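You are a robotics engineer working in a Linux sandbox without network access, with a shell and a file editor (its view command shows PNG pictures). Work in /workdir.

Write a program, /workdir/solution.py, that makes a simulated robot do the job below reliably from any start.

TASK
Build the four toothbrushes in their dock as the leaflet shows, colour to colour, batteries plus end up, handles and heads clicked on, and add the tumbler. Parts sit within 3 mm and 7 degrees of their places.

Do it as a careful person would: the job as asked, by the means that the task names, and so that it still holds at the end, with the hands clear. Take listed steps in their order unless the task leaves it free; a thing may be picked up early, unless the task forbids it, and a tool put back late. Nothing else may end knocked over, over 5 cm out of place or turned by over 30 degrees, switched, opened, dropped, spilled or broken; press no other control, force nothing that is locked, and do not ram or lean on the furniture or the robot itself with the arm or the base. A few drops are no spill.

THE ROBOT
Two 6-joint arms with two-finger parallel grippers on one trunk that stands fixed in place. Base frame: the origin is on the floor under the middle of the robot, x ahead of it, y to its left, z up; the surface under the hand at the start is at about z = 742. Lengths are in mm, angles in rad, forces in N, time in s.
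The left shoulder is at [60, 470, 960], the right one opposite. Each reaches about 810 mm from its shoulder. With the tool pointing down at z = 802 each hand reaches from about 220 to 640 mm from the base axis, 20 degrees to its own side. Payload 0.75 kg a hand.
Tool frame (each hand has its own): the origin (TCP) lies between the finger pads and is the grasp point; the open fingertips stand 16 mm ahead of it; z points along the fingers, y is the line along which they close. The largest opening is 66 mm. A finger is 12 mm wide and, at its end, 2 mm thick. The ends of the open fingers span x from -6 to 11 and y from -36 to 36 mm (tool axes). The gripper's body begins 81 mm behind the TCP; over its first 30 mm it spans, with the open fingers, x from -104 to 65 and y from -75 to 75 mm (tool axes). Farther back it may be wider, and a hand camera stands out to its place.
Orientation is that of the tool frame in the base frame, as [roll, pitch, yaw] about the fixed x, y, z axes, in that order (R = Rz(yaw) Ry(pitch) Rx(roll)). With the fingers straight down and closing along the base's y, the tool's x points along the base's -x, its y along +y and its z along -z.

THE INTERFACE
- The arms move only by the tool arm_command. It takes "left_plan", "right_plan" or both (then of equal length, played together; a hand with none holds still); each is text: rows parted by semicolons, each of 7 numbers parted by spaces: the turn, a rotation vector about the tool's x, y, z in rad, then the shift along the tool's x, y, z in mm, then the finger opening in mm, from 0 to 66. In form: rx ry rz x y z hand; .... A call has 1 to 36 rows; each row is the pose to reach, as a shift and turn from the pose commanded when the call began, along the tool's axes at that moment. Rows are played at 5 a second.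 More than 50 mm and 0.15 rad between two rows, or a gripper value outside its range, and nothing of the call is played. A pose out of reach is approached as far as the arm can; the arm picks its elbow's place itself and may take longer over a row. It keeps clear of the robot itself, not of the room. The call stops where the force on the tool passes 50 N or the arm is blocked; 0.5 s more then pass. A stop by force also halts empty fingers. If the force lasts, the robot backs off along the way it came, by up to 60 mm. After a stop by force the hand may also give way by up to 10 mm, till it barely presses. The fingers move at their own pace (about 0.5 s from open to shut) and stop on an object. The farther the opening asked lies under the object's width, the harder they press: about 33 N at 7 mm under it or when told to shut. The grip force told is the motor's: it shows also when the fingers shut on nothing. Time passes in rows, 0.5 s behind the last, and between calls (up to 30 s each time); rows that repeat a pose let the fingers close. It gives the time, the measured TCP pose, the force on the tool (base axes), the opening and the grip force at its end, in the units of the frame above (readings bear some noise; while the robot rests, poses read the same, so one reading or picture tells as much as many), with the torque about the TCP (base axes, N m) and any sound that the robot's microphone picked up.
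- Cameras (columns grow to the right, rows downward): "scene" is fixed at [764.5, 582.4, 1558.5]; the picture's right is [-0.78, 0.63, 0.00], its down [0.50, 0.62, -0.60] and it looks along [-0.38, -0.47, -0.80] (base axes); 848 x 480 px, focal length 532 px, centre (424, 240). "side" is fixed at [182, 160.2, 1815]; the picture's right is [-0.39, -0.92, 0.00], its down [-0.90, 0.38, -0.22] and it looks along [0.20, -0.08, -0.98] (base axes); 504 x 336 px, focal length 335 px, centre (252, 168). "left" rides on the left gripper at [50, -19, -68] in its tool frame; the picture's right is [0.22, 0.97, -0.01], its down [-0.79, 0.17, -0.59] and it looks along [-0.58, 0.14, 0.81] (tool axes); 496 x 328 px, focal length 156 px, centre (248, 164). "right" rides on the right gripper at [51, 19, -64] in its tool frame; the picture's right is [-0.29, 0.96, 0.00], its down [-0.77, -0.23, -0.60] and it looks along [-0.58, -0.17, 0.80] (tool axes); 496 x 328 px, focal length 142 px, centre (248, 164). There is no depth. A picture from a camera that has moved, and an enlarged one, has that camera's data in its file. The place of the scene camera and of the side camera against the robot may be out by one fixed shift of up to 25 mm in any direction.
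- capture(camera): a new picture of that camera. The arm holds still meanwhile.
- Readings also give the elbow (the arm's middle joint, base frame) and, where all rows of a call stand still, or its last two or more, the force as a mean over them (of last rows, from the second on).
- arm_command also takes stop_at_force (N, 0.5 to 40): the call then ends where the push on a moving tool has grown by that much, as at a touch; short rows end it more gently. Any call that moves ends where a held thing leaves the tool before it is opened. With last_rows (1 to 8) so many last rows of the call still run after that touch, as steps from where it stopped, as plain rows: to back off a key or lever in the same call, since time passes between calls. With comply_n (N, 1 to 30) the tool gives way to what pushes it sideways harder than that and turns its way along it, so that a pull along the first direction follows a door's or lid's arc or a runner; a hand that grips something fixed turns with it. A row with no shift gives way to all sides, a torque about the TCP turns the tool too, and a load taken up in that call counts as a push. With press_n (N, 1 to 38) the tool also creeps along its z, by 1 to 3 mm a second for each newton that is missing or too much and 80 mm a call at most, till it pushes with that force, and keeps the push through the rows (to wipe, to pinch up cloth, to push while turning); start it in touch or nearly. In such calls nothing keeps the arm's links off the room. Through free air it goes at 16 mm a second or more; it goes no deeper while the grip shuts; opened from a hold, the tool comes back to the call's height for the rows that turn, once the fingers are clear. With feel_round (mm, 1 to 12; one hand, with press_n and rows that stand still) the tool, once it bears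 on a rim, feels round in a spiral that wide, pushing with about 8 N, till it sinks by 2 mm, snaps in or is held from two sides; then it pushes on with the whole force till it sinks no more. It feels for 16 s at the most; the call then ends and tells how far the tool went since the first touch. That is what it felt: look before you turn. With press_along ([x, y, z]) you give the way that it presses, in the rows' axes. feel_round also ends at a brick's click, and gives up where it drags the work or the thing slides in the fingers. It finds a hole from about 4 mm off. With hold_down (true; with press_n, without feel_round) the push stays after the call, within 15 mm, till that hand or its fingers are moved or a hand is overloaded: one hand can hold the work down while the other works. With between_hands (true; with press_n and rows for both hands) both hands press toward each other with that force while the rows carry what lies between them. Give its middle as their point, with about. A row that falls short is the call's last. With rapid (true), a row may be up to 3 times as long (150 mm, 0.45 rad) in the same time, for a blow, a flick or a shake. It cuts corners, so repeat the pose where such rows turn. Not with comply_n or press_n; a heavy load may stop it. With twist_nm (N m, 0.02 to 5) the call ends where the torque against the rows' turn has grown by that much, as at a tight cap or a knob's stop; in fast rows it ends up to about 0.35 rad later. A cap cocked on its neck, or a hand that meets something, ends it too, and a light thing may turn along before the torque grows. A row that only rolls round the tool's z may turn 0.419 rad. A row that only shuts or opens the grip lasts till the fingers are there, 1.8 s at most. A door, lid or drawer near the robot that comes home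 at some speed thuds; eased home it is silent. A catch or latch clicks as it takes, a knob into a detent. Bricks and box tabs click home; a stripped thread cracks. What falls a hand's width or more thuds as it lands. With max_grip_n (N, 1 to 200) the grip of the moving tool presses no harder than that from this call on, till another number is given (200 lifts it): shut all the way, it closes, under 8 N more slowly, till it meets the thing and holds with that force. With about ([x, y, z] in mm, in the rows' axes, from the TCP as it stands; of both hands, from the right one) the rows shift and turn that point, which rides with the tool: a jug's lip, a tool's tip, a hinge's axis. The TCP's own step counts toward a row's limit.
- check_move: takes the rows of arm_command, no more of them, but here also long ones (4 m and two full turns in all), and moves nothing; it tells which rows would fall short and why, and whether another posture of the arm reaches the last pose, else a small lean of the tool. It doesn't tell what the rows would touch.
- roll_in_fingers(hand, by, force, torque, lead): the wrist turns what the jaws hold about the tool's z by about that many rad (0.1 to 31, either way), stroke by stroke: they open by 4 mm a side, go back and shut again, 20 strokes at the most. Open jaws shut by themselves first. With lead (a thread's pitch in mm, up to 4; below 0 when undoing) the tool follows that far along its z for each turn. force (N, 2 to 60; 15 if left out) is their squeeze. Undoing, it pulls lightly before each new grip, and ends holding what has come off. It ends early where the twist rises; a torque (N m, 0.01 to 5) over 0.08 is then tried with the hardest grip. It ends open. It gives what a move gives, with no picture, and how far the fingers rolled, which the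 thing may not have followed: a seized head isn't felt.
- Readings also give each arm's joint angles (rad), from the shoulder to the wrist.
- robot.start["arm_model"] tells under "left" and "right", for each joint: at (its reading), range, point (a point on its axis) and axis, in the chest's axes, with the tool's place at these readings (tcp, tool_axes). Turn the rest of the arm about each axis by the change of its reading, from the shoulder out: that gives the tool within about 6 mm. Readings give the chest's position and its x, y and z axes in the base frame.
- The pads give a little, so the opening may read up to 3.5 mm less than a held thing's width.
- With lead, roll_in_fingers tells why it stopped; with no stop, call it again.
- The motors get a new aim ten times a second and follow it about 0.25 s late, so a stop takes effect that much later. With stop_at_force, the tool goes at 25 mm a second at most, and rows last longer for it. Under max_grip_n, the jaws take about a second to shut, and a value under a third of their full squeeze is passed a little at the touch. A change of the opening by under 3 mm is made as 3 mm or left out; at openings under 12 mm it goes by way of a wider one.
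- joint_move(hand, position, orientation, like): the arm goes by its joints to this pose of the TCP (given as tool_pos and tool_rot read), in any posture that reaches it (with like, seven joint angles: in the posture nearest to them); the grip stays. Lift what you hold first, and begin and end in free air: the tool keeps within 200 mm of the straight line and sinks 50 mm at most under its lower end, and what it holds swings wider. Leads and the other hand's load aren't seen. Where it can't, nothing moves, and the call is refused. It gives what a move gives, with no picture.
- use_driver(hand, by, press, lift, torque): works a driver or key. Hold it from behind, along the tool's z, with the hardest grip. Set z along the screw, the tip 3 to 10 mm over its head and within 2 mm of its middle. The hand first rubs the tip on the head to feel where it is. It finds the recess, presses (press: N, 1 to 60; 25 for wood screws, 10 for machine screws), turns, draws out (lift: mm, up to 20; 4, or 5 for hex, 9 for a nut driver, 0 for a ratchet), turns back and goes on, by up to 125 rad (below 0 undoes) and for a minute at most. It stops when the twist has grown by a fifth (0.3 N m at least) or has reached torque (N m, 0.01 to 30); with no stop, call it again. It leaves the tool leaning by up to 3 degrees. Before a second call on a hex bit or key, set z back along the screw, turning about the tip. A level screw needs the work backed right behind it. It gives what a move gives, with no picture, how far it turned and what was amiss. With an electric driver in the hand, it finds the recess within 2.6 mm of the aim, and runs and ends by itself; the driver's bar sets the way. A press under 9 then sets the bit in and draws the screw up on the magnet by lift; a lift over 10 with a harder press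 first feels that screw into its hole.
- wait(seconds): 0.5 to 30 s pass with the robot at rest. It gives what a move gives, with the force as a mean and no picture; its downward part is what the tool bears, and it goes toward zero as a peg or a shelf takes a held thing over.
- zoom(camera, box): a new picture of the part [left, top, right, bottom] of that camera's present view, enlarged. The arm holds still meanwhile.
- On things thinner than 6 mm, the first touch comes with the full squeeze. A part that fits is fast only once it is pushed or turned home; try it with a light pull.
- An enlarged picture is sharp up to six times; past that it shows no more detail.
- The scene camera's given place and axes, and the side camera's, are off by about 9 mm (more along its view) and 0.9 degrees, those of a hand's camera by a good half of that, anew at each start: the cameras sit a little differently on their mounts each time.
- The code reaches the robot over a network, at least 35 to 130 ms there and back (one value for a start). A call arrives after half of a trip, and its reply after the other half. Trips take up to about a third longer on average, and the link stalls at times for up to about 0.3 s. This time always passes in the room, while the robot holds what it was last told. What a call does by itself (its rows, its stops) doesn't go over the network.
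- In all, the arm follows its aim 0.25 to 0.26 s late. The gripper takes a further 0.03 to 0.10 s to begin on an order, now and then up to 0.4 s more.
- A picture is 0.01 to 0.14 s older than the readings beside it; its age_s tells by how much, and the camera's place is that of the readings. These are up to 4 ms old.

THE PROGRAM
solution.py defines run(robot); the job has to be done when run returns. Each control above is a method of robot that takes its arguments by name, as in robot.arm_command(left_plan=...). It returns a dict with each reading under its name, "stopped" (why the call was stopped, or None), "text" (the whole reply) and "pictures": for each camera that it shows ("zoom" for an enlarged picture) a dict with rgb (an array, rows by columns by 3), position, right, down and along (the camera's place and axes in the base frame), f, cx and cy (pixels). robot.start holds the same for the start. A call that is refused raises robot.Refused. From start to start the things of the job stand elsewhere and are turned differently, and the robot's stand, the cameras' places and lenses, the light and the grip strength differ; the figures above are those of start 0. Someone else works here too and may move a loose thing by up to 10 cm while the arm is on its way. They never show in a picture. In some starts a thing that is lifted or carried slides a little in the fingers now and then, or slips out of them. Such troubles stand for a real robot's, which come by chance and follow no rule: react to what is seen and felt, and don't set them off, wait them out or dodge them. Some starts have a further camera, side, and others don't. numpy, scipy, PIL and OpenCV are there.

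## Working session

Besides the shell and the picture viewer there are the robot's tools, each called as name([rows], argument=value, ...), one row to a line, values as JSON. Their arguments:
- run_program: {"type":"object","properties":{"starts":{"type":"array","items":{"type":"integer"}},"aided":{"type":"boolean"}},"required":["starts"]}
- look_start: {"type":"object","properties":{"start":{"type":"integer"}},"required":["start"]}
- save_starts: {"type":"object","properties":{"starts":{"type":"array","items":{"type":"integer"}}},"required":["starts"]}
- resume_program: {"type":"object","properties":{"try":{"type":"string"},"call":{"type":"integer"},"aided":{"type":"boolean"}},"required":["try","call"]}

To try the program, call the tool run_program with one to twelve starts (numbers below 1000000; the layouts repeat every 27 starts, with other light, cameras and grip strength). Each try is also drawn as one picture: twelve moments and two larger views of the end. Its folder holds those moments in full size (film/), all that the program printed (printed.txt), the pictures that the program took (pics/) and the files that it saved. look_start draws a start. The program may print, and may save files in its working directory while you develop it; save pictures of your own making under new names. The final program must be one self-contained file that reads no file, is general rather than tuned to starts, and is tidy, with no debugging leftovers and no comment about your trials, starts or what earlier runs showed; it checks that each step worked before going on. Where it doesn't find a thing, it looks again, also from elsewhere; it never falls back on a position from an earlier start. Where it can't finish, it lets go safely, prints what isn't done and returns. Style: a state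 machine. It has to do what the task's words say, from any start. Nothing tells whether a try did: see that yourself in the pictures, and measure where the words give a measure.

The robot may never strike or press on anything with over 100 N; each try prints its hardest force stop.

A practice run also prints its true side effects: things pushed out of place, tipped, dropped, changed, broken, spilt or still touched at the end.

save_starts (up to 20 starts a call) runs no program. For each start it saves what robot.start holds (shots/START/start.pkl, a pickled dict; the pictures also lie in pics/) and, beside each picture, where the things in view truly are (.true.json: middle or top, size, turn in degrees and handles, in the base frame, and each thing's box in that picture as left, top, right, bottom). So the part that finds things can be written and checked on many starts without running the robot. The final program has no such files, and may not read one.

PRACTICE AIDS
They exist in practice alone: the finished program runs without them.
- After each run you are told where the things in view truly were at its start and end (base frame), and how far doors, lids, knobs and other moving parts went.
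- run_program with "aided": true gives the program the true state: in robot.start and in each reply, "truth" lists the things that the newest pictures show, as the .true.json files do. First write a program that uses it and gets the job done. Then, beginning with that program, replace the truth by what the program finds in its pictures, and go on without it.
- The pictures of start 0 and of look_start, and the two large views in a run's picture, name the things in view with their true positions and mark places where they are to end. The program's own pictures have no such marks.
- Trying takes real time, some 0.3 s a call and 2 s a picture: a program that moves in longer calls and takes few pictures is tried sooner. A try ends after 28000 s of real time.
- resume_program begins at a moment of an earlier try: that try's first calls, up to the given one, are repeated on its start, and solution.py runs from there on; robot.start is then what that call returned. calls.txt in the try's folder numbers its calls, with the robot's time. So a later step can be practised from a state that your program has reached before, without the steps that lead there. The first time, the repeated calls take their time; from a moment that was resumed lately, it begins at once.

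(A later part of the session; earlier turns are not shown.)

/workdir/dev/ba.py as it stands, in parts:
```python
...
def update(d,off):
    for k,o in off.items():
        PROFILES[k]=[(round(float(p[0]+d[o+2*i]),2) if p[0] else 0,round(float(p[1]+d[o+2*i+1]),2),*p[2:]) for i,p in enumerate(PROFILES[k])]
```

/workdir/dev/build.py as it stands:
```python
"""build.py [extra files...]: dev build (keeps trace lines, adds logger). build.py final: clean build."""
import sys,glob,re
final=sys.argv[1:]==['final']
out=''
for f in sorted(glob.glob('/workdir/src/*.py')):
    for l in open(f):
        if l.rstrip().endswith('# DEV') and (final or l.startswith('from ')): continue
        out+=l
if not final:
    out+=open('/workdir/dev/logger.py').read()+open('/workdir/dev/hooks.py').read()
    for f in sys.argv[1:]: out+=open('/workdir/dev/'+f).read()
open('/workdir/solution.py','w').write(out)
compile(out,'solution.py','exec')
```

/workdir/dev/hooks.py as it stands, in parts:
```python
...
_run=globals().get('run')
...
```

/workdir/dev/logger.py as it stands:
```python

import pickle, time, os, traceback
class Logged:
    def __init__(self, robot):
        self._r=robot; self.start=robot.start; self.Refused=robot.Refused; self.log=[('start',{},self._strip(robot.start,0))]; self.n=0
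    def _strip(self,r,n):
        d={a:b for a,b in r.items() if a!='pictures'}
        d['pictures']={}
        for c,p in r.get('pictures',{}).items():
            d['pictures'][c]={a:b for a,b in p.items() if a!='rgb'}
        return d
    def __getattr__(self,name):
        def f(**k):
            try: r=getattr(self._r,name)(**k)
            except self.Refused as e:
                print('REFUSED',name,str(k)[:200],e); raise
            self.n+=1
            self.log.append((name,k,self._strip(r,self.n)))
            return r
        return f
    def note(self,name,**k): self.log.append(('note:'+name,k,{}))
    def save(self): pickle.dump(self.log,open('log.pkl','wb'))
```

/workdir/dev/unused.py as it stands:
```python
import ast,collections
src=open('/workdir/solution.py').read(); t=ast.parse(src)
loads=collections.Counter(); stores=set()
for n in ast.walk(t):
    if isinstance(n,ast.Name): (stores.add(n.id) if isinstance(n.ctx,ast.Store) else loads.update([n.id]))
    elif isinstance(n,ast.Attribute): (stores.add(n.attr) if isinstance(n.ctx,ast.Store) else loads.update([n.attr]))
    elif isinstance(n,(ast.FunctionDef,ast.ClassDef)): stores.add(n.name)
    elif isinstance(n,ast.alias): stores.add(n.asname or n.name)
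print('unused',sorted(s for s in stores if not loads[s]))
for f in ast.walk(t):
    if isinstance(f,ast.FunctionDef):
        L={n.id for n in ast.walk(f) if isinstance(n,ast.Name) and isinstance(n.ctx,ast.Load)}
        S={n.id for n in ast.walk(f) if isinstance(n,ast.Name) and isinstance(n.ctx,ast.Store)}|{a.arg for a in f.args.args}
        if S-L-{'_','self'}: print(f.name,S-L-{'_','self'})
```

```bash
cd /workdir && python dev/build.py && python dev/arity.py; sed -n 150,165p runs/035_start44/calls.txt | cut -c1-150
```

```text
bad? 56 eye
bad? 472 eye
bad? 480 eye
bad? 566 eye
bad? 590 eye
bad? 581 eye
bad? 1055 eye
bad? 752 eye
bad? 2387 eye
bad? 2387 eye
undefined low top
undefined high top
undefined x top
undefined y top
undefined z top
checked
150 223.7 s arm_command
151 223.8 s zoom
152 225.2 s arm_command
153 227.1 s arm_command
154 228.2 s arm_command
155 230.2 s arm_command
156 230.2 s zoom
157 235.7 s arm_command
158 236.5 s joint_move
159 237.6 s arm_command
160 242.0 s arm_command
161 245.6 s arm_command
162 245.6 s capture
163 245.7 s zoom
164 246.0 s zoom
165 246.1 s zoom
```

resume_program(try="035_start44", call=160, aided=true)

```text
start 44: the program ran to its end; ended at 242 s after 0 calls; force stops 0; side effects: none; picture: runs/036_start44/film.png
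truly, at the start (base frame, mm): toothbrush dock middle [353.0, -70.0, 750.0], turned 98.0 degrees; orange battery barrel middle [482.0, 56.0, 756.0], turned 22.0 degrees; battery middle [529.0, 120.0, 759.0], turned -62.0 degrees; green battery barrel middle [543.0, 228.0, 756.0], turned -173.0 degrees; battery middle [331.0, 313.0, 759.0], turned 9.0 degrees; purple battery barrel middle [308.0, 142.0, 756.0], turned -71.0 degrees; battery middle [532.0, -151.0, 759.0], turned 115.0 degrees; blue battery barrel middle [324.0, 362.0, 756.0], turned 65.0 degrees; battery middle [463.0, -60.0, 759.0], turned -68.0 degrees; rinsing tumbler middle [536.0, 329.0, 772.0], turned -140.0 degrees; orange motor handle middle [547.0, 9.0, 745.0], turned -156.0 degrees; orange brush head middle [230.0, -482.0, 782.0], turned -94.0 degrees; green motor handle middle [536.0, -357.0, 745.0], turned 164.0 degrees; green brush head middle [236.0, -390.0, 782.0], turned -94.0 degrees; purple motor handle middle [476.0, -211.0, 745.0], turned -163.0 degrees; purple brush head middle [233.0, -436.0, 782.0], turned -94.0 degrees
truly, at the end (base frame, mm): 
Traceback (most recent call last):
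  File "solution.py", line 2381, in run
    try: (globals().get('main') or _run)(robot)
         ~~~~~~~~~~~~~~~~~~~~~~~~~~~~~~~^^^^^^^
  File "solution.py", line 2346, in run
    Job(robot).run()
    ~~~^^^^^^^
  File "solution.py", line 2402, in _init2
    def _init2(self,robot): _J[0]=self; _init(self,robot)
                                        ~~~~~^^^^^^^^^^^^
  File "solution.py", line 2112, in __init__
    self.room = Room([Arm(robot, side) for side in ("left", "right")])
                      ~~~^^^^^^^^^^^^^
  File "solution.py", line 722, in __init__
    self.lens, self.view = robot.start["pictures"][side], None  # the first picture and the last view
                           ~~~~~~~~~~~~~~~~~~~~~~~^^^^^^
KeyError: 'left'
```

```bash
cd /workdir && cat src/d_arm.py dev/logger.py dev/hooks.py dev/build.py
```

```text
from c_parts import *  # DEV


# ----------------------------------------------------------------------------
# One arm: its true geometry, its soft joints and its camera
# ----------------------------------------------------------------------------

# A joint comes to rest off its aim by its sag (rad per N m of gravity), and short of that by
# its friction (rad, and rad per N m). What this leaves out is learnt from move to move.
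SAG = np.array([0.0, 2.3, 2.5, 10.0, 8.0, 8.0]) * 1e-3
FRICTION = np.array([2.8, 3.5, 4.5, 4.0, 3.8, 3.5]) * 1e-3
LOAD_FRICTION = np.array([0.0, 1.4, 1.3, 4.0, 2.0, 15.0]) * 1e-3
STIFFNESS = np.array([150.0, 270.0, 280.0, 80.0, 95.0, 38.0])  # N m per rad
HARDEST_PUSH = 36.0  # N
EMPTY = 2.5  # fingers that are shut closer than this hold nothing


class Setback(Exception):
    """A step did not go as planned."""


class Arm:
    def __init__(self, robot, side):
        self.robot, self.side = robot, side
        self.kin = Kinematics(robot.start["arm_model"][side], robot.start["chest position"])
        self.set_errors(np.zeros(18))
        self.clicks = 0
        self.read(robot.start)
        self.aim, self.in_step = self.q.copy(), False
        self.moves = 0  # since the commanded pose was last made known; each adds a little error
        self.opening = 66.0
        self.learnt = np.zeros((2, 6))
        self.held, self.grip = None, None  # the part in the fingers and its pose in the tool
        self.lens, self.view = robot.start["pictures"][side], None  # the first picture and the last view
        self.balance = white_balance(self.lens)
        self.mount = self.find_mount(inverse(read_pose(robot.start, side)) @ camera_pose(self.lens))

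    def find_mount(self, told):
        """Where the camera really sits, from how it sees the fingertips."""
        fits = [Fit([View(self.lens, told)], fingertips_model(self.gap), pose(p=told[:3, 2] * d),
                    spread((4, 4, 8), 0.35, told[:3, :3], told[:3, 3]), search=8) for d in (-8, 0, 8)]
        return inverse(max(fits, key=lambda fit: fit.share).T) @ told

    def set_errors(self, errors):
        self.offsets, self.base, self.tip = errors[:6], twist(errors[6:12]), twist(errors[12:])

    def tool_at(self, q):
        """The true pose of the tool at these joint readings."""
        return self.base @ self.kin.forward(q + self.offsets) @ self.tip

    def joints_for(self, T):
        return self.kin.solve(inverse(self.base) @ T @ inverse(self.tip)) - self.offsets

    @property
    def tool(self):
        return self.tool_at(self.q)

    def read(self, reply):
        """Take in a reply; the joint readings are sharpened by the reading of the tool's pose."""
        q, T = np.array(reply[self.side + "_joint angles"])[JOINTS], read_pose(reply, self.side)
        F, noise = self.kin.forward(q), np.array([0.15, 0.15, 0.15, 1e-3, 1e-3, 1e-3])
        J = self.kin.jacobian(q) / noise[:, None]
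        miss = np.r_[T[:3, 3] - F[:3, 3], log_rot(T[:3, :3] @ F[:3, :3].T)] / noise
        self.q = q + np.linalg.solve(J.T @ J + np.eye(6) / 8e-4 ** 2, J.T @ miss)
        self.gap = float(reply[self.side + "_finger_gap"])
        self.force = np.array(reply[self.side + "_ft_force"])

    def call(self, control, **arguments):
        """One call to the robot; the clicks that it heard are counted."""
        try:
            reply = getattr(self.robot, control)(**arguments)
        except self.robot.Refused as refusal:
            raise Setback(f"{control} was refused: {refusal}") from refusal
        self.clicks += len(re.findall(r"heard.*(?:snap|click)", reply["text"]))
        return reply

    def gravity(self, q):
        """The torque of the arm's own weight on each joint, in N m."""
        T, axes, points = self.kin.frames(q)
        links = ((0.8, 0.33 * points[1] + 0.67 * points[2], 2),
                 (0.85, 0.37 * points[2] + 0.63 * points[3], 3), (0.75, apply(T, [-20, 0, -110]), 6))
        return sum((np.cross(centre - points, -9.81e-3 * mass * UP) * axes).sum(1) * (np.arange(6) < n)
                   for mass, centre, n in links)

    def lag(self, q, way):
        """Reading less aim, for joints that have come there in the given directions."""
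        load = self.gravity(q)
        return (SAG * load - way * (FRICTION + LOAD_FRICTION * np.abs(load))
                + self.learnt[(way > 0) * 1, range(6)])

    def neutral(self):
        """The aim at which the joints would rest where they are, pushing on nothing."""
        return self.q - SAG * self.gravity(self.q) - self.learnt.mean(0)

    def give(self, q):
        """How far the aims must lie beyond a posture for each newton of a push straight down."""
        T, axes, points = self.kin.frames(q + self.offsets)
        lever = (T @ (*PADS, 1))[..., None, :3] - points
        return -1e-3 * np.cross(axes, lever)[..., 2] / STIFFNESS

    def play(self, aims, **options):
        """Send joint aims as rows; steps too long for one row are divided."""
        self.get_in_step()
        rows = [self.aim]
        for aim in aims:
            distance, angle = gap_between(self.kin.forward(rows[-1]), self.kin.forward(aim))
            rows += list(np.linspace(rows[-1], aim, int(max(distance / 47, angle / 0.142)) + 2)[1:])
        for first in range(1, len(rows), 36):
            chunk = np.array(rows[first:first + 36])
            steps = twist_between(self.kin.forward(self.aim), self.kin.forward(chunk))
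            plan = "; ".join("%.6f %.6f %.6f %.3f %.3f %.3f %.1f" % (*s[3:], *s[:3], self.opening)
                             for s in steps)
            reply = self.call("arm_command", **{self.side + "_plan": plan}, **options)
            self.read(reply)
            self.aim, self.moves = chunk[-1], self.moves + 1
            if reply["stopped"] or "out of reach" in reply["text"]:
                self.aim, self.in_step = self.neutral(), False
                raise Setback(f"the {self.side} arm stopped: {reply['stopped'] or 'out of reach'}")

    def get_in_step(self):
        """Rows count from the commanded pose; this makes that pose known, where the robot allows."""
        if not self.in_step:
            T = self.kin.forward(self.aim)
            with suppress(Setback):
                reply = self.call("joint_move", hand=self.side, position=T[:3, 3].tolist(),
                                  orientation=Rotation.from_matrix(T[:3, :3]).as_euler("xyz").tolist(),
                                  like=np.insert(self.aim, 2, 0).tolist())
                self.read(reply)
                self.in_step, self.moves = not reply["stopped"], 0

    def follow(self, path, free=True):
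        """Bring the joints along a path. In free air, learn how far they lag."""
        start, last, aim, aims = self.q, self.q, self.aim, []
        way = np.zeros(6)
        if np.abs(path[-1] - start).max() > 0.3:
            self.learnt *= 0.7
        for q in path:
            moving = np.abs(q - last) > 7e-4
            way, last = np.where(moving, np.sign(q - last), way), np.where(moving, q, last)
            aim = np.where(way != 0, q - self.lag(q, way), aim)
            aims.append(aim)
        self.play(aims + [aim])
        distance, angle = gap_between(self.tool, self.tool_at(path[-1]))
        if free and (distance > 15 or angle > 0.06):
            self.aim, self.in_step = self.neutral(), False
            raise Setback(f"the {self.side} arm did not get where it was sent")
        if free:
            miss = np.clip(self.q - path[-1], -0.008, 0.008)
            rows = (way > 0) * 1, range(6)
            self.learnt[rows] = np.clip(self.learnt[rows] + 0.25 * miss * (way != 0), -0.015, 0.015)

    def glide(self, T, pace=8.0, free=True):
        """Move the tool along a straight line, slowing down toward its end."""
        start = self.tool
        distance, angle = gap_between(start, T)
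        count = int(max(distance / pace, angle / 0.05)) + (2 if distance > 3 else 1)
        shares = np.sin(np.pi / 2 * np.arange(1, count + 1) / count)
        path = self.joints_for(np.array([between(start, T, share) for share in shares]))
        if self.kin.slack(path).min() < 0 or np.abs(np.diff(np.vstack([self.q, path]), axis=0)).max() > 0.6:
            raise Setback(f"the {self.side} arm cannot reach there")
        self.follow(path, free)

    def set_fingers(self, opening, force=200):
        self.opening = float(np.clip(opening, 0, 66))
        self.play([self.aim] * 2, max_grip_n=force)

    def look(self, points=None, margin=10.0):
        """A view from the hand, enlarged to the given points and so many mm around them."""
        tool = self.tool
        whole = View(self.lens, tool @ self.mount)
        size = np.array(whole.free.shape[::-1])
        share = 1.0
        if points is not None:
            pixels = whole.project(points)
            pad = (margin * whole.f / np.maximum(whole.depth(points), 20.0))[:, None]
            low, high = np.clip((pixels - pad).min(0), 0, size), np.clip((pixels + pad).max(0), 0, size)
            share = max(((high - low) / size).max(), 1 / 6)
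        if share > 0.92:
            picture = self.call("capture", camera=self.side)["pictures"][self.side]
        else:
            corner = np.clip((low + high - share * size) / 2, 0, size * (1 - share))
            box = np.r_[corner, corner + share * size].round().astype(int).tolist()
            picture = self.call("zoom", camera=self.side, box=box)["pictures"]["zoom"]
        view = self.view = View(picture, whole.T, self.balance)
        for sign in (-1, 1):
            for first in (0, 1):
                view.hide(apply(tool, finger_corners(self.gap, sign, FINGER[first:2 + 2 * first])),
                          1.5 + view.f / 120)
        return view

import pickle, time, os, traceback
class Logged:
    def __init__(self, robot):
        self._r=robot; self.start=robot.start; self.Refused=robot.Refused; self.log=[('start',{},self._strip(robot.start,0))]; self.n=0
    def _strip(self,r,n):
        d={a:b for a,b in r.items() if a!='pictures'}
        d['pictures']={}
        for c,p in r.get('pictures',{}).items():
            d['pictures'][c]={a:b for a,b in p.items() if a!='rgb'}
        return d
    def __getattr__(self,name):
        def f(**k):
            try: r=getattr(self._r,name)(**k)
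            except self.Refused as e:
                print('REFUSED',name,str(k)[:200],e); raise
            self.n+=1
            self.log.append((name,k,self._strip(r,self.n)))
            return r
        return f
    def note(self,name,**k): self.log.append(('note:'+name,k,{}))
    def save(self): pickle.dump(self.log,open('log.pkl','wb'))

np.set_printoptions(precision=2,suppress=True,linewidth=220,legacy='1.25')
_T=open('trace.txt','w'); _R=[None]
def trace(*a):
    r=_R[0]; print('[%d]'%r.n,*[('%.2f'%x if isinstance(x,float) else x) for x in a],file=_T); _T.flush()
_look=Arm.look
def _look2(self,*a,**k):
    v=_look(self,*a,**k); self.robot.note('view',T=v.T,tool=self.tool,gap=self.gap,balance=self.balance,side=self.side,n=self.robot.n); v.n=self.robot.n; return v
Arm.look=_look2
_run=globals().get('run')
def run(robot):
    robot=Logged(robot); _R[0]=robot; t=time.process_time()
    try: (globals().get('main') or _run)(robot)
    except Exception: traceback.print_exc(); trace(traceback.format_exc())
    trace('cpu',time.process_time()-t); robot.save()

def note_state(job,maps=True):
    room=job.room; a=room.arms
    _R[0].note('state',x=np.concatenate([np.r_[m.offsets,twist_between(np.eye(4),m.base),twist_between(np.eye(4),m.tip)] for m in a]),dock=(room.dock.colours,room.dock.scale,room.dock.T),leaflet=room.leaflet,platform=room.platform,parts=[(p.kind,p.colour,p.T,p.seat) for p in room.parts],flags=[(p.in_dock,p.done,p.clicked) for p in room.parts],mounts=[m.mount for m in a],finds=list(room.finds),uneven=list(room.uneven),maps=maps and (room.bare.copy(),room.clutter.copy(),room.to_clutter.astype('f2')),n=_R[0].n,arms=[(m.q,m.gap,m.held and room.parts.index(m.held),m.grip) for m in a],leg=job.leg and (a.index(job.leg.arm),tuple(job.leg.grip),job.leg.stop),part=job.part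 and room.parts.index(job.part))
def true_offset(room,part):
    L=[t for n,k,x in _R[0].log[::-1][:5] for t in x.get('truth',[])]; D=[t for t in L if 'dock' in t['name']]
    P=[t for t in L if t['name'].endswith(part.kind) and (part.colour>3 or COLOUR_NAMES[part.colour] in t['name'])]
    if not D or not P: return ''
    T=pose(axis_rot(2,np.radians(D[0]['yaw'])),[*D[0]['centre'][:2],D[0]['foot_top_z'][0]])@part.home
    return min([np.r_[apply(inverse(T),[*t['centre'][:2],t['foot_top_z'][0]]),t['tilt'],t['yaw']-D[0]['yaw']].round(1) for t in P],key=lambda o:abs(o[:2]).sum())
def _noting(name):
    f=getattr(Job,name)
    def g(self):
        if self.room.parts: note_state(self)
        return f(self)
    g.__name__=name; setattr(Job,name,g)
for _n in ('take','seat','verify','recover','search','stop_over','adjust','locate','finish'): _noting(_n)
_J=[None]; _init=Job.__init__
def _init2(self,robot): _J[0]=self; _init(self,robot)
Job.__init__=_init2
def _probing(name):
    f=globals()[name]
    def g(room,arm,*a,**k):
        if room.parts and not room.searching:
            note_state(_J[0],False); _R[0].note('probe',fn=name,side=room.arms.index(arm),a=[('part',room.parts.index(x)) if isinstance(x,Part) else x for x in a],k=k,n=_R[0].n)
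        return f(room,arm,*a,**k)
    globals()[name]=g
for _n in ('look_closely','fit_in_hand','see_place','see_dock'): _probing(_n)
"""build.py [extra files...]: dev build (keeps trace lines, adds logger). build.py final: clean build."""
import sys,glob,re
final=sys.argv[1:]==['final']
out=''
for f in sorted(glob.glob('/workdir/src/*.py')):
    for l in open(f):
        if l.rstrip().endswith('# DEV') and (final or l.startswith('from ')): continue
        out+=l
if not final:
    out+=open('/workdir/dev/logger.py').read()+open('/workdir/dev/hooks.py').read()
    for f in sys.argv[1:]: out+=open('/workdir/dev/'+f).read()
open('/workdir/solution.py','w').write(out)
compile(out,'solution.py','exec')
```

```bash
cd /workdir && cat > dev/resume.py <<'EOF'

def main(robot):
    start=dict(robot.start); start['pictures']={}
    for c in ('left','right','scene'): start['pictures'].update(robot.capture(camera=c)['pictures'])
    robot.start=start; robot.log[0]=('start',{},robot._strip(start,0))
    _run(robot)
EOF
python dev/build.py resume.py
```

```text
(no output)
```

resume_program(try="035_start44", call=160, aided=true)

```text
start 44: the program ran to its end; ended at 1638 s after 970 calls; force stops 0; side effects: none; picture: runs/037_start44/film.png
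truly, at the start (base frame, mm): toothbrush dock middle [353.0, -70.0, 750.0], turned 98.0 degrees; orange battery barrel middle [482.0, 56.0, 756.0], turned 22.0 degrees; battery middle [529.0, 120.0, 759.0], turned -62.0 degrees; green battery barrel middle [543.0, 228.0, 756.0], turned -173.0 degrees; battery middle [331.0, 313.0, 759.0], turned 9.0 degrees; purple battery barrel middle [308.0, 142.0, 756.0], turned -71.0 degrees; battery middle [532.0, -151.0, 759.0], turned 115.0 degrees; blue battery barrel middle [324.0, 362.0, 756.0], turned 65.0 degrees; battery middle [463.0, -60.0, 759.0], turned -68.0 degrees; rinsing tumbler middle [536.0, 329.0, 772.0], turned -140.0 degrees; orange motor handle middle [547.0, 9.0, 745.0], turned -156.0 degrees; orange brush head middle [230.0, -482.0, 782.0], turned -94.0 degrees; green motor handle middle [536.0, -357.0, 745.0], turned 164.0 degrees; green brush head middle [236.0, -390.0, 782.0], turned -94.0 degrees; purple motor handle middle [476.0, -211.0, 745.0], turned -163.0 degrees; purple brush head middle [233.0, -436.0, 782.0], turned -94.0 degrees
truly, at the end (base frame, mm): toothbrush dock middle [353.0, -70.0, 750.0], turned 98.0 degrees; orange battery barrel middle [369.0, -188.0, 773.0], turned 157.0 degrees; battery middle [346.0, -22.0, 785.0], turned -84.0 degrees; green battery barrel middle [362.0, -133.0, 773.0], turned -173.0 degrees; battery middle [369.0, -188.0, 785.0], turned -131.0 degrees; purple battery barrel middle [354.0, -77.0, 773.0], turned 168.0 degrees; battery middle [354.0, -76.0, 785.0], turned 123.0 degrees; blue battery barrel middle [346.0, -21.0, 773.0], turned 32.0 degrees; rinsing tumbler middle [338.0, 44.0, 790.0], turned 179.0 degrees; orange motor handle middle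 [369.0, -188.0, 840.0], turned -50.0 degrees; orange brush head middle [371.0, -188.0, 911.0], turned 98.0 degrees; green motor handle middle [362.0, -133.0, 840.0], turned 12.0 degrees; green brush head middle [364.0, -132.0, 912.0], turned 97.0 degrees; purple motor handle middle [354.0, -77.0, 840.0], turned -33.0 degrees; purple brush head middle [356.0, -76.0, 911.0], turned 98.0 degrees; blue motor handle middle [346.0, -21.0, 840.0], turned -41.0 degrees
Setback: the right arm stopped: stopped in row 7 (right hand): the held thing left the tool; the commanded pose is now the measured one
Setback: the green barrel is no longer where it was
Setback: the green barrel is not seen where it was
Setback: the right arm stopped: stopped in row 9 (right hand): the held thing left the tool; the commanded pose is now the measured one
Setback: the right arm stopped: stopped in row 4 (right hand): the held thing left the tool; the commanded pose is now the measured one
Setback: the fingers did not close on the orange head
Setback: the fingers did not close on the orange head
All four toothbrushes and the tumbler are in the dock.
```

```bash
cd /workdir && grep -n "blue barrel\|SETBACK\|plan" runs/037_start44/trace.txt | cut -c1-170 | head -80; cat dev/an89.py; cat dev/tx.py
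```

```text
85:[85]   close blue barrel 0.43 54 0.42 [ 0.09 -0.16 -0.54] -9.29
213:[136]   close blue barrel 0.39 53 0.38 [ 0.32 -0.68 -0.86] 5.90
236:[167]   close blue barrel 0.44 59 0.44 [-0.41  0.54  0.02] -1.49
238:[169]   close blue barrel 0.39 52 0.37 [ 0.31  0.34 -0.1 ] -3.05
240:[250]   close blue barrel 1.00 87 1.00 [-0.04  0.21  0.05] -173.10
241:[251]   close blue barrel 0.48 42 0.37 [-0.01 -0.36 -0.07] 179.63
242:[252]   close blue barrel 0.61 51 0.56 [ 0.27  1.08 -0.04] -81.75
244:[252] STATE locate blue barrel
245:[254]   close blue barrel 1.00 80 1.00 [-0.35 -0.04 -0.45] -173.07
248:[257] STATE take blue barrel
249:[257] plan blue barrel end lying side 1 grip (1, 140) lateral 0.01 cost 13.50 3.99 direct inf
250:[261]   close blue barrel 1.00 48 0.87 [ 0.46 -1.14 -0.14] 178.98
254:[266] STATE stop_over blue barrel
258:[275] STATE locate blue barrel
259:[277]   close blue barrel 0.92 85 0.92 [1.15 1.11 0.25] 45.87
260:[278] STATE take blue barrel
261:[278] plan blue barrel end 0 side 1 grip (0, 56) lateral -0.00 cost 2.14 1.04 direct 2.14
262:[282]   close blue barrel 0.92 88 0.92 [-0.8  -0.97  0.55] 44.65
265:[286] SETBACK the right arm stopped: stopped in row 7 (right hand): the held thing left the tool; the commanded pose is now the measured one
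266:[286] STATE recover blue barrel
267:[288] STATE choose blue barrel
268:[288] STATE search blue barrel
270:[292]   close blue barrel 0.99 134 0.99 [-0.02  0.24  0.36] 11.90
271:[293]   close blue barrel 0.56 77 0.56 [ 36.43 -27.05  -3.2 ] 142.40
272:[294]   close blue barrel 0.74 61 0.74 [0.06 0.02 0.03] -176.45
273:[294] STATE locate blue barrel
274:[296]   close blue barrel 1.00 136 1.00 [-0.16 -0.44 -0.34] 9.27
275:[297] STATE take blue barrel
276:[297] plan blue barrel end 0 side 1 grip (0, 0) lateral -0.00 cost 1.15 0.58 direct 1.15
277:[300]   close blue barrel 1.00 128 1.00 [ 0.16  0.42 -0.13] 9.50
281:[305] STATE seat blue barrel
289:[317] STATE verify blue barrel
291:[321]   close blue barrel 0.95 98 0.00 [-0.13 -0.28  0.08] 106.86
292:[321]   offset blue barrel [-0.26  0.17  0.08 -0.48  0.15  9.06] False [ -0.5   0.1  -0.4   0.  -66. ]
293:[321] STATE choose blue barrel
297:[326] plan purple barrel end 0 side 0 grip (0, 24) lateral -0.00 cost 1.36 0.67 direct 1.36
320:[358] plan green barrel end 0 side 0 grip (0, 36) lateral -0.00 cost 3.39 0.89 direct 3.39
322:[361] SETBACK the green barrel is no longer where it was
328:[366] SETBACK the green barrel is not seen where it was
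336:[371] plan orange barrel end 0 side 1 grip (0, 36) lateral 0.00 cost 2.07 1.35 direct 2.07
363:[408] plan green barrel end 0 side 0 grip (0, 36) lateral 0.01 cost 3.34 0.84 direct 3.34
384:[435] plan battery end 0 side 0 grip (0, 12) lateral 0.00 cost 1.12 0.58 direct 1.12
407:[465] plan battery end 0 side 1 grip (0, 12) lateral 0.00 cost 1.08 0.54 direct 1.08
430:[495] plan battery end 0 side 1 grip (0, 12) lateral -0.00 cost 1.10 0.56 direct 1.10
452:[526] plan battery end 0 side 0 grip (0, 48) lateral -0.00 cost 3.70 0.78 direct 3.70
475:[558] plan blue handle end 0 side 1 grip (0, 76) lateral -0.00 cost 3.80 1.91 direct 3.80
500:[588] plan purple handle end 0 side 1 grip (0, 60) lateral -0.00 cost 1.74 0.81 direct 1.74
525:[618] plan green handle end 0 side 1 grip (0, 60) lateral -0.00 cost 1.75 0.99 direct 1.75
529:[625] SETBACK the right arm stopped: stopped in row 9 (right hand): the held thing left the tool; the commanded pose is now the measured one
539:[635] plan green handle end 0 side 1 grip (0, 60) lateral -0.00 cost 1.60 0.84 direct 1.60
563:[668] plan orange handle end 0 side 1 grip (1, 68) lateral 0.38 cost 6.73 5.23 direct 6.73
590:[702] plan blue head end 0 side 1 grip (0, 12) lateral 0.02 cost 1.30 0.74 direct 1.30
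624:[746] plan purple head end 0 side 1 grip (0, 0) lateral -0.01 cost 6.45 5.78 direct 6.45
652:[785] plan green head end 0 side 1 grip (0, 36) lateral 0.01 cost 1.75 1.10 direct 1.75
679:[821] plan orange head end 0 side 1 grip (2, -60) lateral 0.01 cost 7.12 3.93 direct 7.12
683:[830] SETBACK the right arm stopped: stopped in row 4 (right hand): the held thing left the tool; the commanded pose is now the measured one
696:[846] plan orange head end 0 side 1 grip (2, -60) lateral -0.05 cost 6.74 3.55 direct 6.74
700:[854] SETBACK the fingers did not close on the orange head
708:[866] plan orange head end 0 side 1 grip (2, -60) lateral -0.07 cost 8.08 4.81 direct 8.08
712:[874] SETBACK the fingers did not close on the orange head
720:[886] plan orange head end 0 side 1 grip (0, 36) lateral 0.07 cost 5.70 5.04 direct 5.70
748:[925] plan tumbler end 0 side 0 grip (0, 24) lateral 0.00 cost 1.36 0.60 direct 1.36
from state import *
log=load(sys.argv[1]); c=0; last={}
for n,k,r in log[1:]:
    if n.startswith('note'): continue
    c+=1
    if int(sys.argv[2])<=c<=int(sys.argv[3]):
        for t in r.get('truth',[]):
            if any(w in t['name'] for w in sys.argv[4:]):
                s=(t['centre'],t['yaw'],t['tilt'],t.get('size'))
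                if last.get(t['name'])!=s: print(c,t['name'],*s)
                last[t['name']]=s
"""tx.py run from to: calls with gap/force"""
import re
from common import *
log=load(sys.argv[1]); c=0
for n,k,r in log[1:]:
    if n.startswith('note'): continue
    c+=1
    if int(sys.argv[2])<=c<=int(sys.argv[3]):
        s='left' if 'left' in str(k)[:30] else 'right'
        print(c,n,r.get('time'),s,'rows',str(k).count(';')+1,r.get(s+'_tool_pos'),'gap',r.get(s+'_finger_gap'),'grip',r.get(s+'_grasp_force'),'F',r.get(s+'_ft_force'),r.get('stopped'),re.findall('heard.*',r['text']))
```

View /workdir/runs/037_start44/film.png

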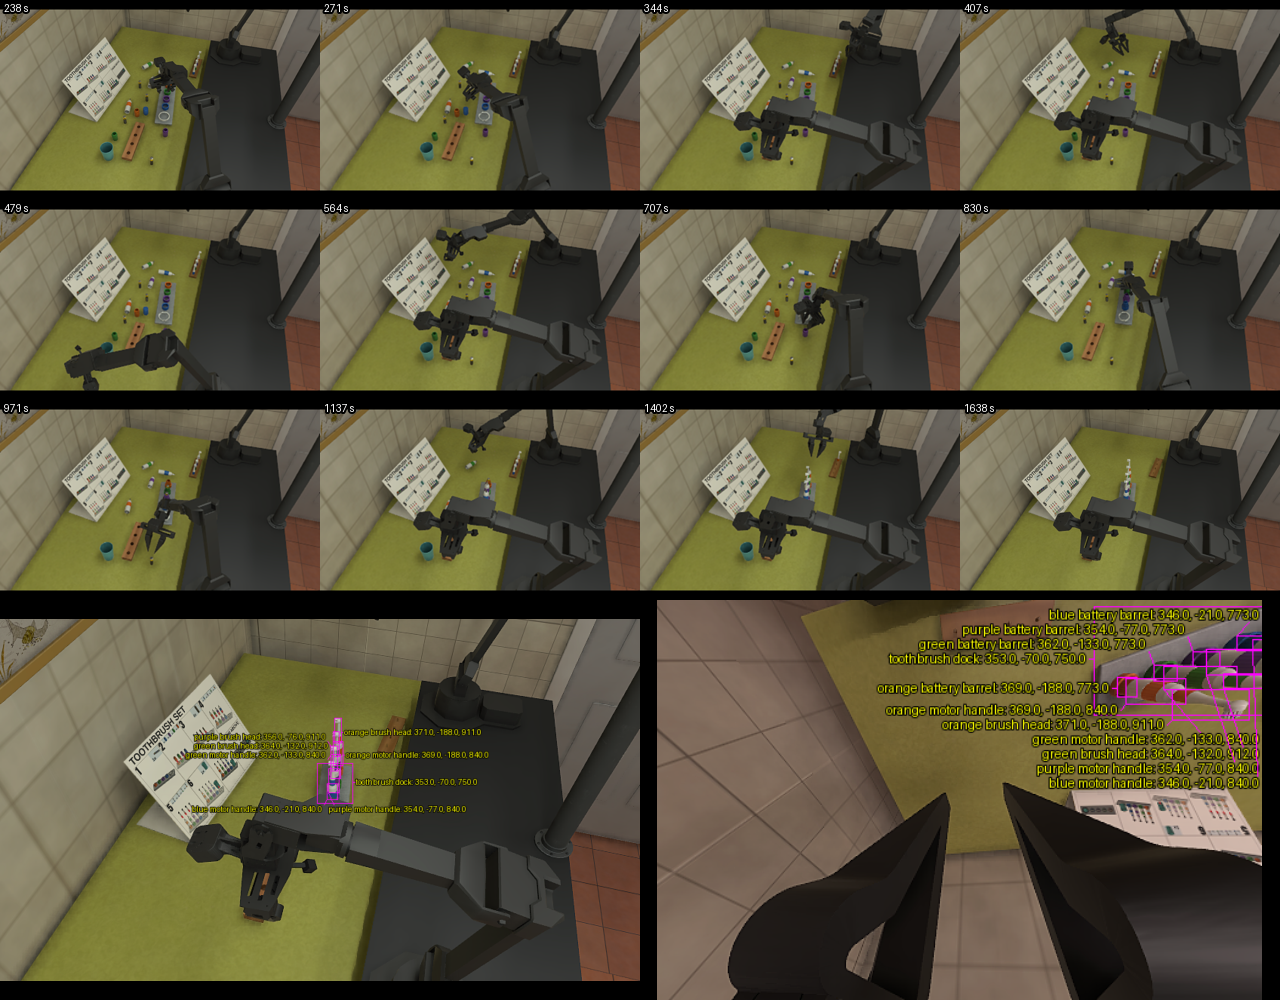

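```bash
cd /workdir && python dev/build.py
```

```text
(no output)
```

run_program(starts=[94,121,22,36,71], aided=true)

```text
start 94: the program ran to its end; ended at 1595 s after 974 calls; force stops 0; side effects: none; picture: runs/038_start94/film.png
truly, at the start (base frame, mm): toothbrush dock middle [460.0, 63.0, 755.0], turned -83.0 degrees; orange battery barrel middle [338.0, 291.0, 760.0], turned -152.0 degrees; battery middle [379.0, 264.0, 763.0], turned 2.0 degrees; green battery barrel middle [544.0, 548.0, 760.0], turned 117.0 degrees; battery middle [380.0, 424.0, 763.0], turned 67.0 degrees; purple battery barrel middle [420.0, 512.0, 760.0], turned 145.0 degrees; battery middle [555.0, 201.0, 763.0], turned 170.0 degrees; blue battery barrel middle [657.0, 434.0, 760.0], turned 6.0 degrees; battery middle [304.0, 405.0, 763.0], turned 86.0 degrees; rinsing tumbler middle [607.0, 150.0, 776.0], turned -114.0 degrees; orange motor handle middle [641.0, -13.0, 749.0], turned -15.0 degrees; orange brush head middle [415.0, -216.0, 787.0], turned -104.0 degrees; green motor handle middle [598.0, -232.0, 749.0], turned 39.0 degrees; green brush head middle [454.0, -190.0, 787.0], turned -112.0 degrees; purple motor handle middle [548.0, -432.0, 749.0], turned -103.0 degrees; purple brush head middle [386.0, -303.0, 787.0], turned -109.0 degrees
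truly, at the end (base frame, mm): toothbrush dock middle [460.0, 64.0, 755.0], turned -83.0 degrees; orange battery barrel middle [447.0, 176.0, 776.0], turned -30.0 degrees; battery middle [465.0, 16.0, 788.0], turned 54.0 degrees; green battery barrel middle [453.0, 123.0, 776.0], turned 73.0 degrees; purple battery barrel middle [460.0, 69.0, 776.0], turned 163.0 degrees; battery middle [460.0, 69.0, 787.0], turned 157.0 degrees; blue battery barrel middle [466.0, 16.0, 776.0], turned -60.0 degrees; battery middle [453.0, 123.0, 787.0], turned -53.0 degrees; rinsing tumbler middle [474.0, -45.0, 792.0], turned -147.0 degrees; orange motor handle middle [447.0, 176.0, 840.0], turned 87.0 degrees; orange brush head middle [445.0, 176.0, 907.0], turned -84.0 degrees; green motor handle middle [453.0, 123.0, 840.0], turned -137.0 degrees; green brush head middle [451.0, 123.0, 907.0], turned -84.0 degrees; purple motor handle middle [460.0, 69.0, 840.0], turned -162.0 degrees; purple brush head middle [458.0, 69.0, 907.0], turned -84.0 degrees; blue motor handle middle [466.0, 16.0, 840.0], turned -146.0 degrees
Setback: the orange barrel is no longer where it was
Setback: the orange barrel is not seen where it was
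Setback: the green head is not seen where it was
Setback: the orange head is not seen where it was
All four toothbrushes and the tumbler are in the dock.

start 121: the program ran to its end; ended at 1292 s after 857 calls; force stops 0; side effects: none; picture: runs/038_start121/film.png
truly, at the start (base frame, mm): toothbrush dock middle [460.0, 63.0, 755.0], turned -83.0 degrees; orange battery barrel middle [338.0, 291.0, 760.0], turned -152.0 degrees; battery middle [379.0, 264.0, 763.0], turned 2.0 degrees; green battery barrel middle [544.0, 548.0, 760.0], turned 117.0 degrees; battery middle [380.0, 424.0, 763.0], turned 67.0 degrees; purple battery barrel middle [420.0, 512.0, 760.0], turned 145.0 degrees; battery middle [555.0, 201.0, 763.0], turned 170.0 degrees; blue battery barrel middle [657.0, 434.0, 760.0], turned 6.0 degrees; battery middle [304.0, 405.0, 763.0], turned 86.0 degrees; rinsing tumbler middle [607.0, 150.0, 776.0], turned -114.0 degrees; orange motor handle middle [641.0, -13.0, 749.0], turned -15.0 degrees; orange brush head middle [415.0, -216.0, 787.0], turned -104.0 degrees; green motor handle middle [598.0, -232.0, 749.0], turned 39.0 degrees; green brush head middle [454.0, -190.0, 787.0], turned -112.0 degrees; purple motor handle middle [548.0, -432.0, 749.0], turned -103.0 degrees; purple brush head middle [386.0, -303.0, 787.0], turned -109.0 degrees
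truly, at the end (base frame, mm): toothbrush dock middle [460.0, 63.0, 755.0], turned -83.0 degrees; orange battery barrel middle [447.0, 175.0, 776.0], turned -169.0 degrees; battery middle [459.0, 69.0, 787.0], turned 53.0 degrees; green battery barrel middle [453.0, 122.0, 776.0], turned 45.0 degrees; battery middle [453.0, 122.0, 787.0], turned 62.0 degrees; purple battery barrel middle [459.0, 69.0, 776.0], turned 178.0 degrees; battery middle [466.0, 17.0, 787.0], turned 105.0 degrees; blue battery barrel middle [465.0, 17.0, 776.0], turned -58.0 degrees; battery middle [447.0, 175.0, 787.0], turned 176.0 degrees; rinsing tumbler middle [473.0, -46.0, 792.0], turned -40.0 degrees; orange motor handle middle [447.0, 175.0, 840.0], turned 87.0 degrees; orange brush head middle [444.0, 175.0, 907.0], turned -85.0 degrees; green motor handle middle [453.0, 122.0, 840.0], turned -139.0 degrees; green brush head middle [451.0, 122.0, 908.0], turned -85.0 degrees; purple motor handle middle [459.0, 69.0, 840.0], turned -162.0 degrees; purple brush head middle [457.0, 68.0, 907.0], turned -83.0 degrees
All four toothbrushes and the tumbler are in the dock.

start 22: the program ran to its end; ended at 1212 s after 820 calls; force stops 0; side effects: none; picture: runs/038_start22/film.png
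truly, at the start (base frame, mm): toothbrush dock middle [438.0, 25.0, 754.0], turned -20.0 degrees; orange battery barrel middle [569.0, 186.0, 759.0], turned -177.0 degrees; battery middle [376.0, 200.0, 761.0], turned -49.0 degrees; green battery barrel middle [567.0, 399.0, 759.0], turned 106.0 degrees; battery middle [322.0, 330.0, 761.0], turned -148.0 degrees; purple battery barrel middle [292.0, 161.0, 759.0], turned -51.0 degrees; battery middle [279.0, 316.0, 761.0], turned 71.0 degrees; blue battery barrel middle [272.0, 414.0, 759.0], turned -148.0 degrees; battery middle [413.0, -132.0, 761.0], turned 2.0 degrees; rinsing tumbler middle [493.0, 126.0, 773.0], turned 136.0 degrees; orange motor handle middle [482.0, -496.0, 749.0], turned 132.0 degrees; orange brush head middle [302.0, -283.0, 783.0], turned -91.0 degrees; green motor handle middle [415.0, -311.0, 749.0], turned 100.0 degrees; green brush head middle [320.0, -236.0, 783.0], turned -123.0 degrees; purple motor handle middle [654.0, -347.0, 749.0], turned -110.0 degrees; purple brush head middle [319.0, -135.0, 783.0], turned -90.0 degrees
truly, at the end (base frame, mm): toothbrush dock middle [438.0, 25.0, 754.0], turned -20.0 degrees; orange battery barrel middle [342.0, 59.0, 773.0], turned 165.0 degrees; green battery barrel middle [388.0, 43.0, 773.0], turned 56.0 degrees; battery middle [388.0, 43.0, 784.0], turned -88.0 degrees; purple battery barrel middle [433.0, 26.0, 773.0], turned 20.0 degrees; battery middle [342.0, 59.0, 784.0], turned -65.0 degrees; blue battery barrel middle [479.0, 11.0, 773.0], turned -71.0 degrees; rinsing tumbler middle [532.0, -8.0, 788.0], turned 52.0 degrees; orange motor handle middle [342.0, 59.0, 831.0], turned -159.0 degrees; orange brush head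 middle [342.0, 58.0, 892.0], turned -24.0 degrees; green motor handle middle [388.0, 43.0, 831.0], turned -91.0 degrees; green brush head middle [387.0, 41.0, 892.0], turned -21.0 degrees; purple motor handle middle [433.0, 26.0, 831.0], turned -150.0 degrees; purple brush head middle [433.0, 25.0, 892.0], turned -20.0 degrees; blue motor handle middle [479.0, 11.0, 831.0], turned -85.0 degrees; blue brush head middle [478.0, 9.0, 892.0], turned -20.0 degrees
Setback: the right arm stopped: stopped in row 7 (right hand): the held thing left the tool; the commanded pose is now the measured one
All four toothbrushes and the tumbler are in the dock.

start 36: the program ran to its end; ended at 1054 s after 740 calls; force stops 0; side effects: none; picture: runs/038_start36/film.png
truly, at the start (base frame, mm): toothbrush dock middle [335.0, -19.0, 761.0], turned -97.0 degrees; orange battery barrel middle [667.0, 251.0, 766.0], turned -43.0 degrees; battery middle [443.0, 462.0, 769.0], turned 70.0 degrees; green battery barrel middle [320.0, 321.0, 766.0], turned 130.0 degrees; battery middle [336.0, 470.0, 769.0], turned 93.0 degrees; purple battery barrel middle [420.0, 168.0, 766.0], turned 2.0 degrees; battery middle [543.0, 212.0, 769.0], turned -76.0 degrees; blue battery barrel middle [500.0, 199.0, 766.0], turned 42.0 degrees; battery middle [297.0, 210.0, 769.0], turned -112.0 degrees; rinsing tumbler middle [519.0, 39.0, 781.0], turned -122.0 degrees; orange motor handle middle [480.0, -311.0, 756.0], turned -108.0 degrees; orange brush head middle [222.0, -270.0, 792.0], turned -73.0 degrees; green motor handle middle [346.0, -418.0, 756.0], turned -145.0 degrees; green brush head middle [257.0, -364.0, 792.0], turned -67.0 degrees; purple motor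 handle middle [453.0, -47.0, 756.0], turned 57.0 degrees; purple brush head middle [221.0, -213.0, 792.0], turned -83.0 degrees
truly, at the end (base frame, mm): toothbrush dock middle [335.0, -19.0, 761.0], turned -97.0 degrees; orange battery barrel middle [348.0, 85.0, 781.0], turned -90.0 degrees; battery middle [341.0, 36.0, 792.0], turned -45.0 degrees; green battery barrel middle [341.0, 36.0, 781.0], turned -148.0 degrees; battery middle [348.0, 85.0, 792.0], turned -65.0 degrees; purple battery barrel middle [335.0, -14.0, 781.0], turned 8.0 degrees; battery middle [335.0, -14.0, 792.0], turned -94.0 degrees; blue battery barrel middle [329.0, -63.0, 781.0], turned -77.0 degrees; battery middle [329.0, -63.0, 792.0], turned -47.0 degrees; rinsing tumbler middle [321.0, -121.0, 796.0], turned -51.0 degrees; orange motor handle middle [348.0, 85.0, 841.0], turned -169.0 degrees; orange brush head middle [347.0, 86.0, 905.0], turned -97.0 degrees; green motor handle middle [341.0, 36.0, 841.0], turned 177.0 degrees; green brush head middle [340.0, 36.0, 904.0], turned -97.0 degrees; purple motor handle middle [335.0, -14.0, 841.0], turned 64.0 degrees; purple brush head middle [333.0, -14.0, 904.0], turned -98.0 degrees
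All four toothbrushes and the tumbler are in the dock.

start 71: the program ran to its end; ended at 1092 s after 743 calls; force stops 0; side effects: none; picture: runs/038_start71/film.png
truly, at the start (base frame, mm): toothbrush dock middle [353.0, -70.0, 750.0], turned 98.0 degrees; orange battery barrel middle [482.0, 56.0, 756.0], turned 22.0 degrees; battery middle [529.0, 120.0, 759.0], turned -62.0 degrees; green battery barrel middle [543.0, 228.0, 756.0], turned -173.0 degrees; battery middle [331.0, 313.0, 759.0], turned 9.0 degrees; purple battery barrel middle [308.0, 142.0, 756.0], turned -71.0 degrees; battery middle [532.0, -151.0, 759.0], turned 115.0 degrees; blue battery barrel middle [324.0, 362.0, 756.0], turned 65.0 degrees; battery middle [463.0, -60.0, 759.0], turned -68.0 degrees; rinsing tumbler middle [536.0, 329.0, 772.0], turned -140.0 degrees; orange motor handle middle [548.0, 8.0, 745.0], turned -156.0 degrees; orange brush head middle [230.0, -482.0, 782.0], turned -94.0 degrees; green motor handle middle [536.0, -357.0, 745.0], turned 164.0 degrees; green brush head middle [236.0, -390.0, 782.0], turned -94.0 degrees; purple motor handle middle [476.0, -211.0, 745.0], turned -163.0 degrees; purple brush head middle [233.0, -436.0, 782.0], turned -94.0 degrees
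truly, at the end (base frame, mm): toothbrush dock middle [353.0, -70.0, 750.0], turned 98.0 degrees; orange battery barrel middle [369.0, -188.0, 773.0], turned 115.0 degrees; battery middle [346.0, -20.0, 785.0], turned -91.0 degrees; green battery barrel middle [362.0, -132.0, 773.0], turned 95.0 degrees; battery middle [370.0, -188.0, 785.0], turned -138.0 degrees; purple battery barrel middle [354.0, -76.0, 773.0], turned 3.0 degrees; battery middle [362.0, -132.0, 785.0], turned 158.0 degrees; blue battery barrel middle [346.0, -21.0, 773.0], turned -75.0 degrees; rinsing tumbler middle [337.0, 45.0, 790.0], turned 58.0 degrees; orange motor handle middle [369.0, -188.0, 840.0], turned -50.0 degrees; orange brush head middle [371.0, -188.0, 912.0], turned 97.0 degrees; green motor handle middle [362.0, -132.0, 840.0], turned -40.0 degrees; green brush head middle [364.0, -132.0, 911.0], turned 96.0 degrees; purple motor handle middle [354.0, -76.0, 840.0], turned -33.0 degrees; purple brush head middle [356.0, -76.0, 911.0], turned 97.0 degrees; blue motor handle middle [346.0, -21.0, 840.0], turned 177.0 degrees
All four toothbrushes and the tumbler are in the dock.
```

```bash
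cd /workdir && python dev/build.py final && python dev/arity.py | grep -v "eye\|top"; python dev/unused.py; awk 'length>110' solution.py; grep -n "trace\|DEV\|truth" solution.py; wc -l solution.py; cp solution.py v/final_039.py; cp -r src v/src_039
```

```text
checked
unused ['GREEN', 'PURPLE', '_', '__init__', '__str__']
2322 solution.py
```

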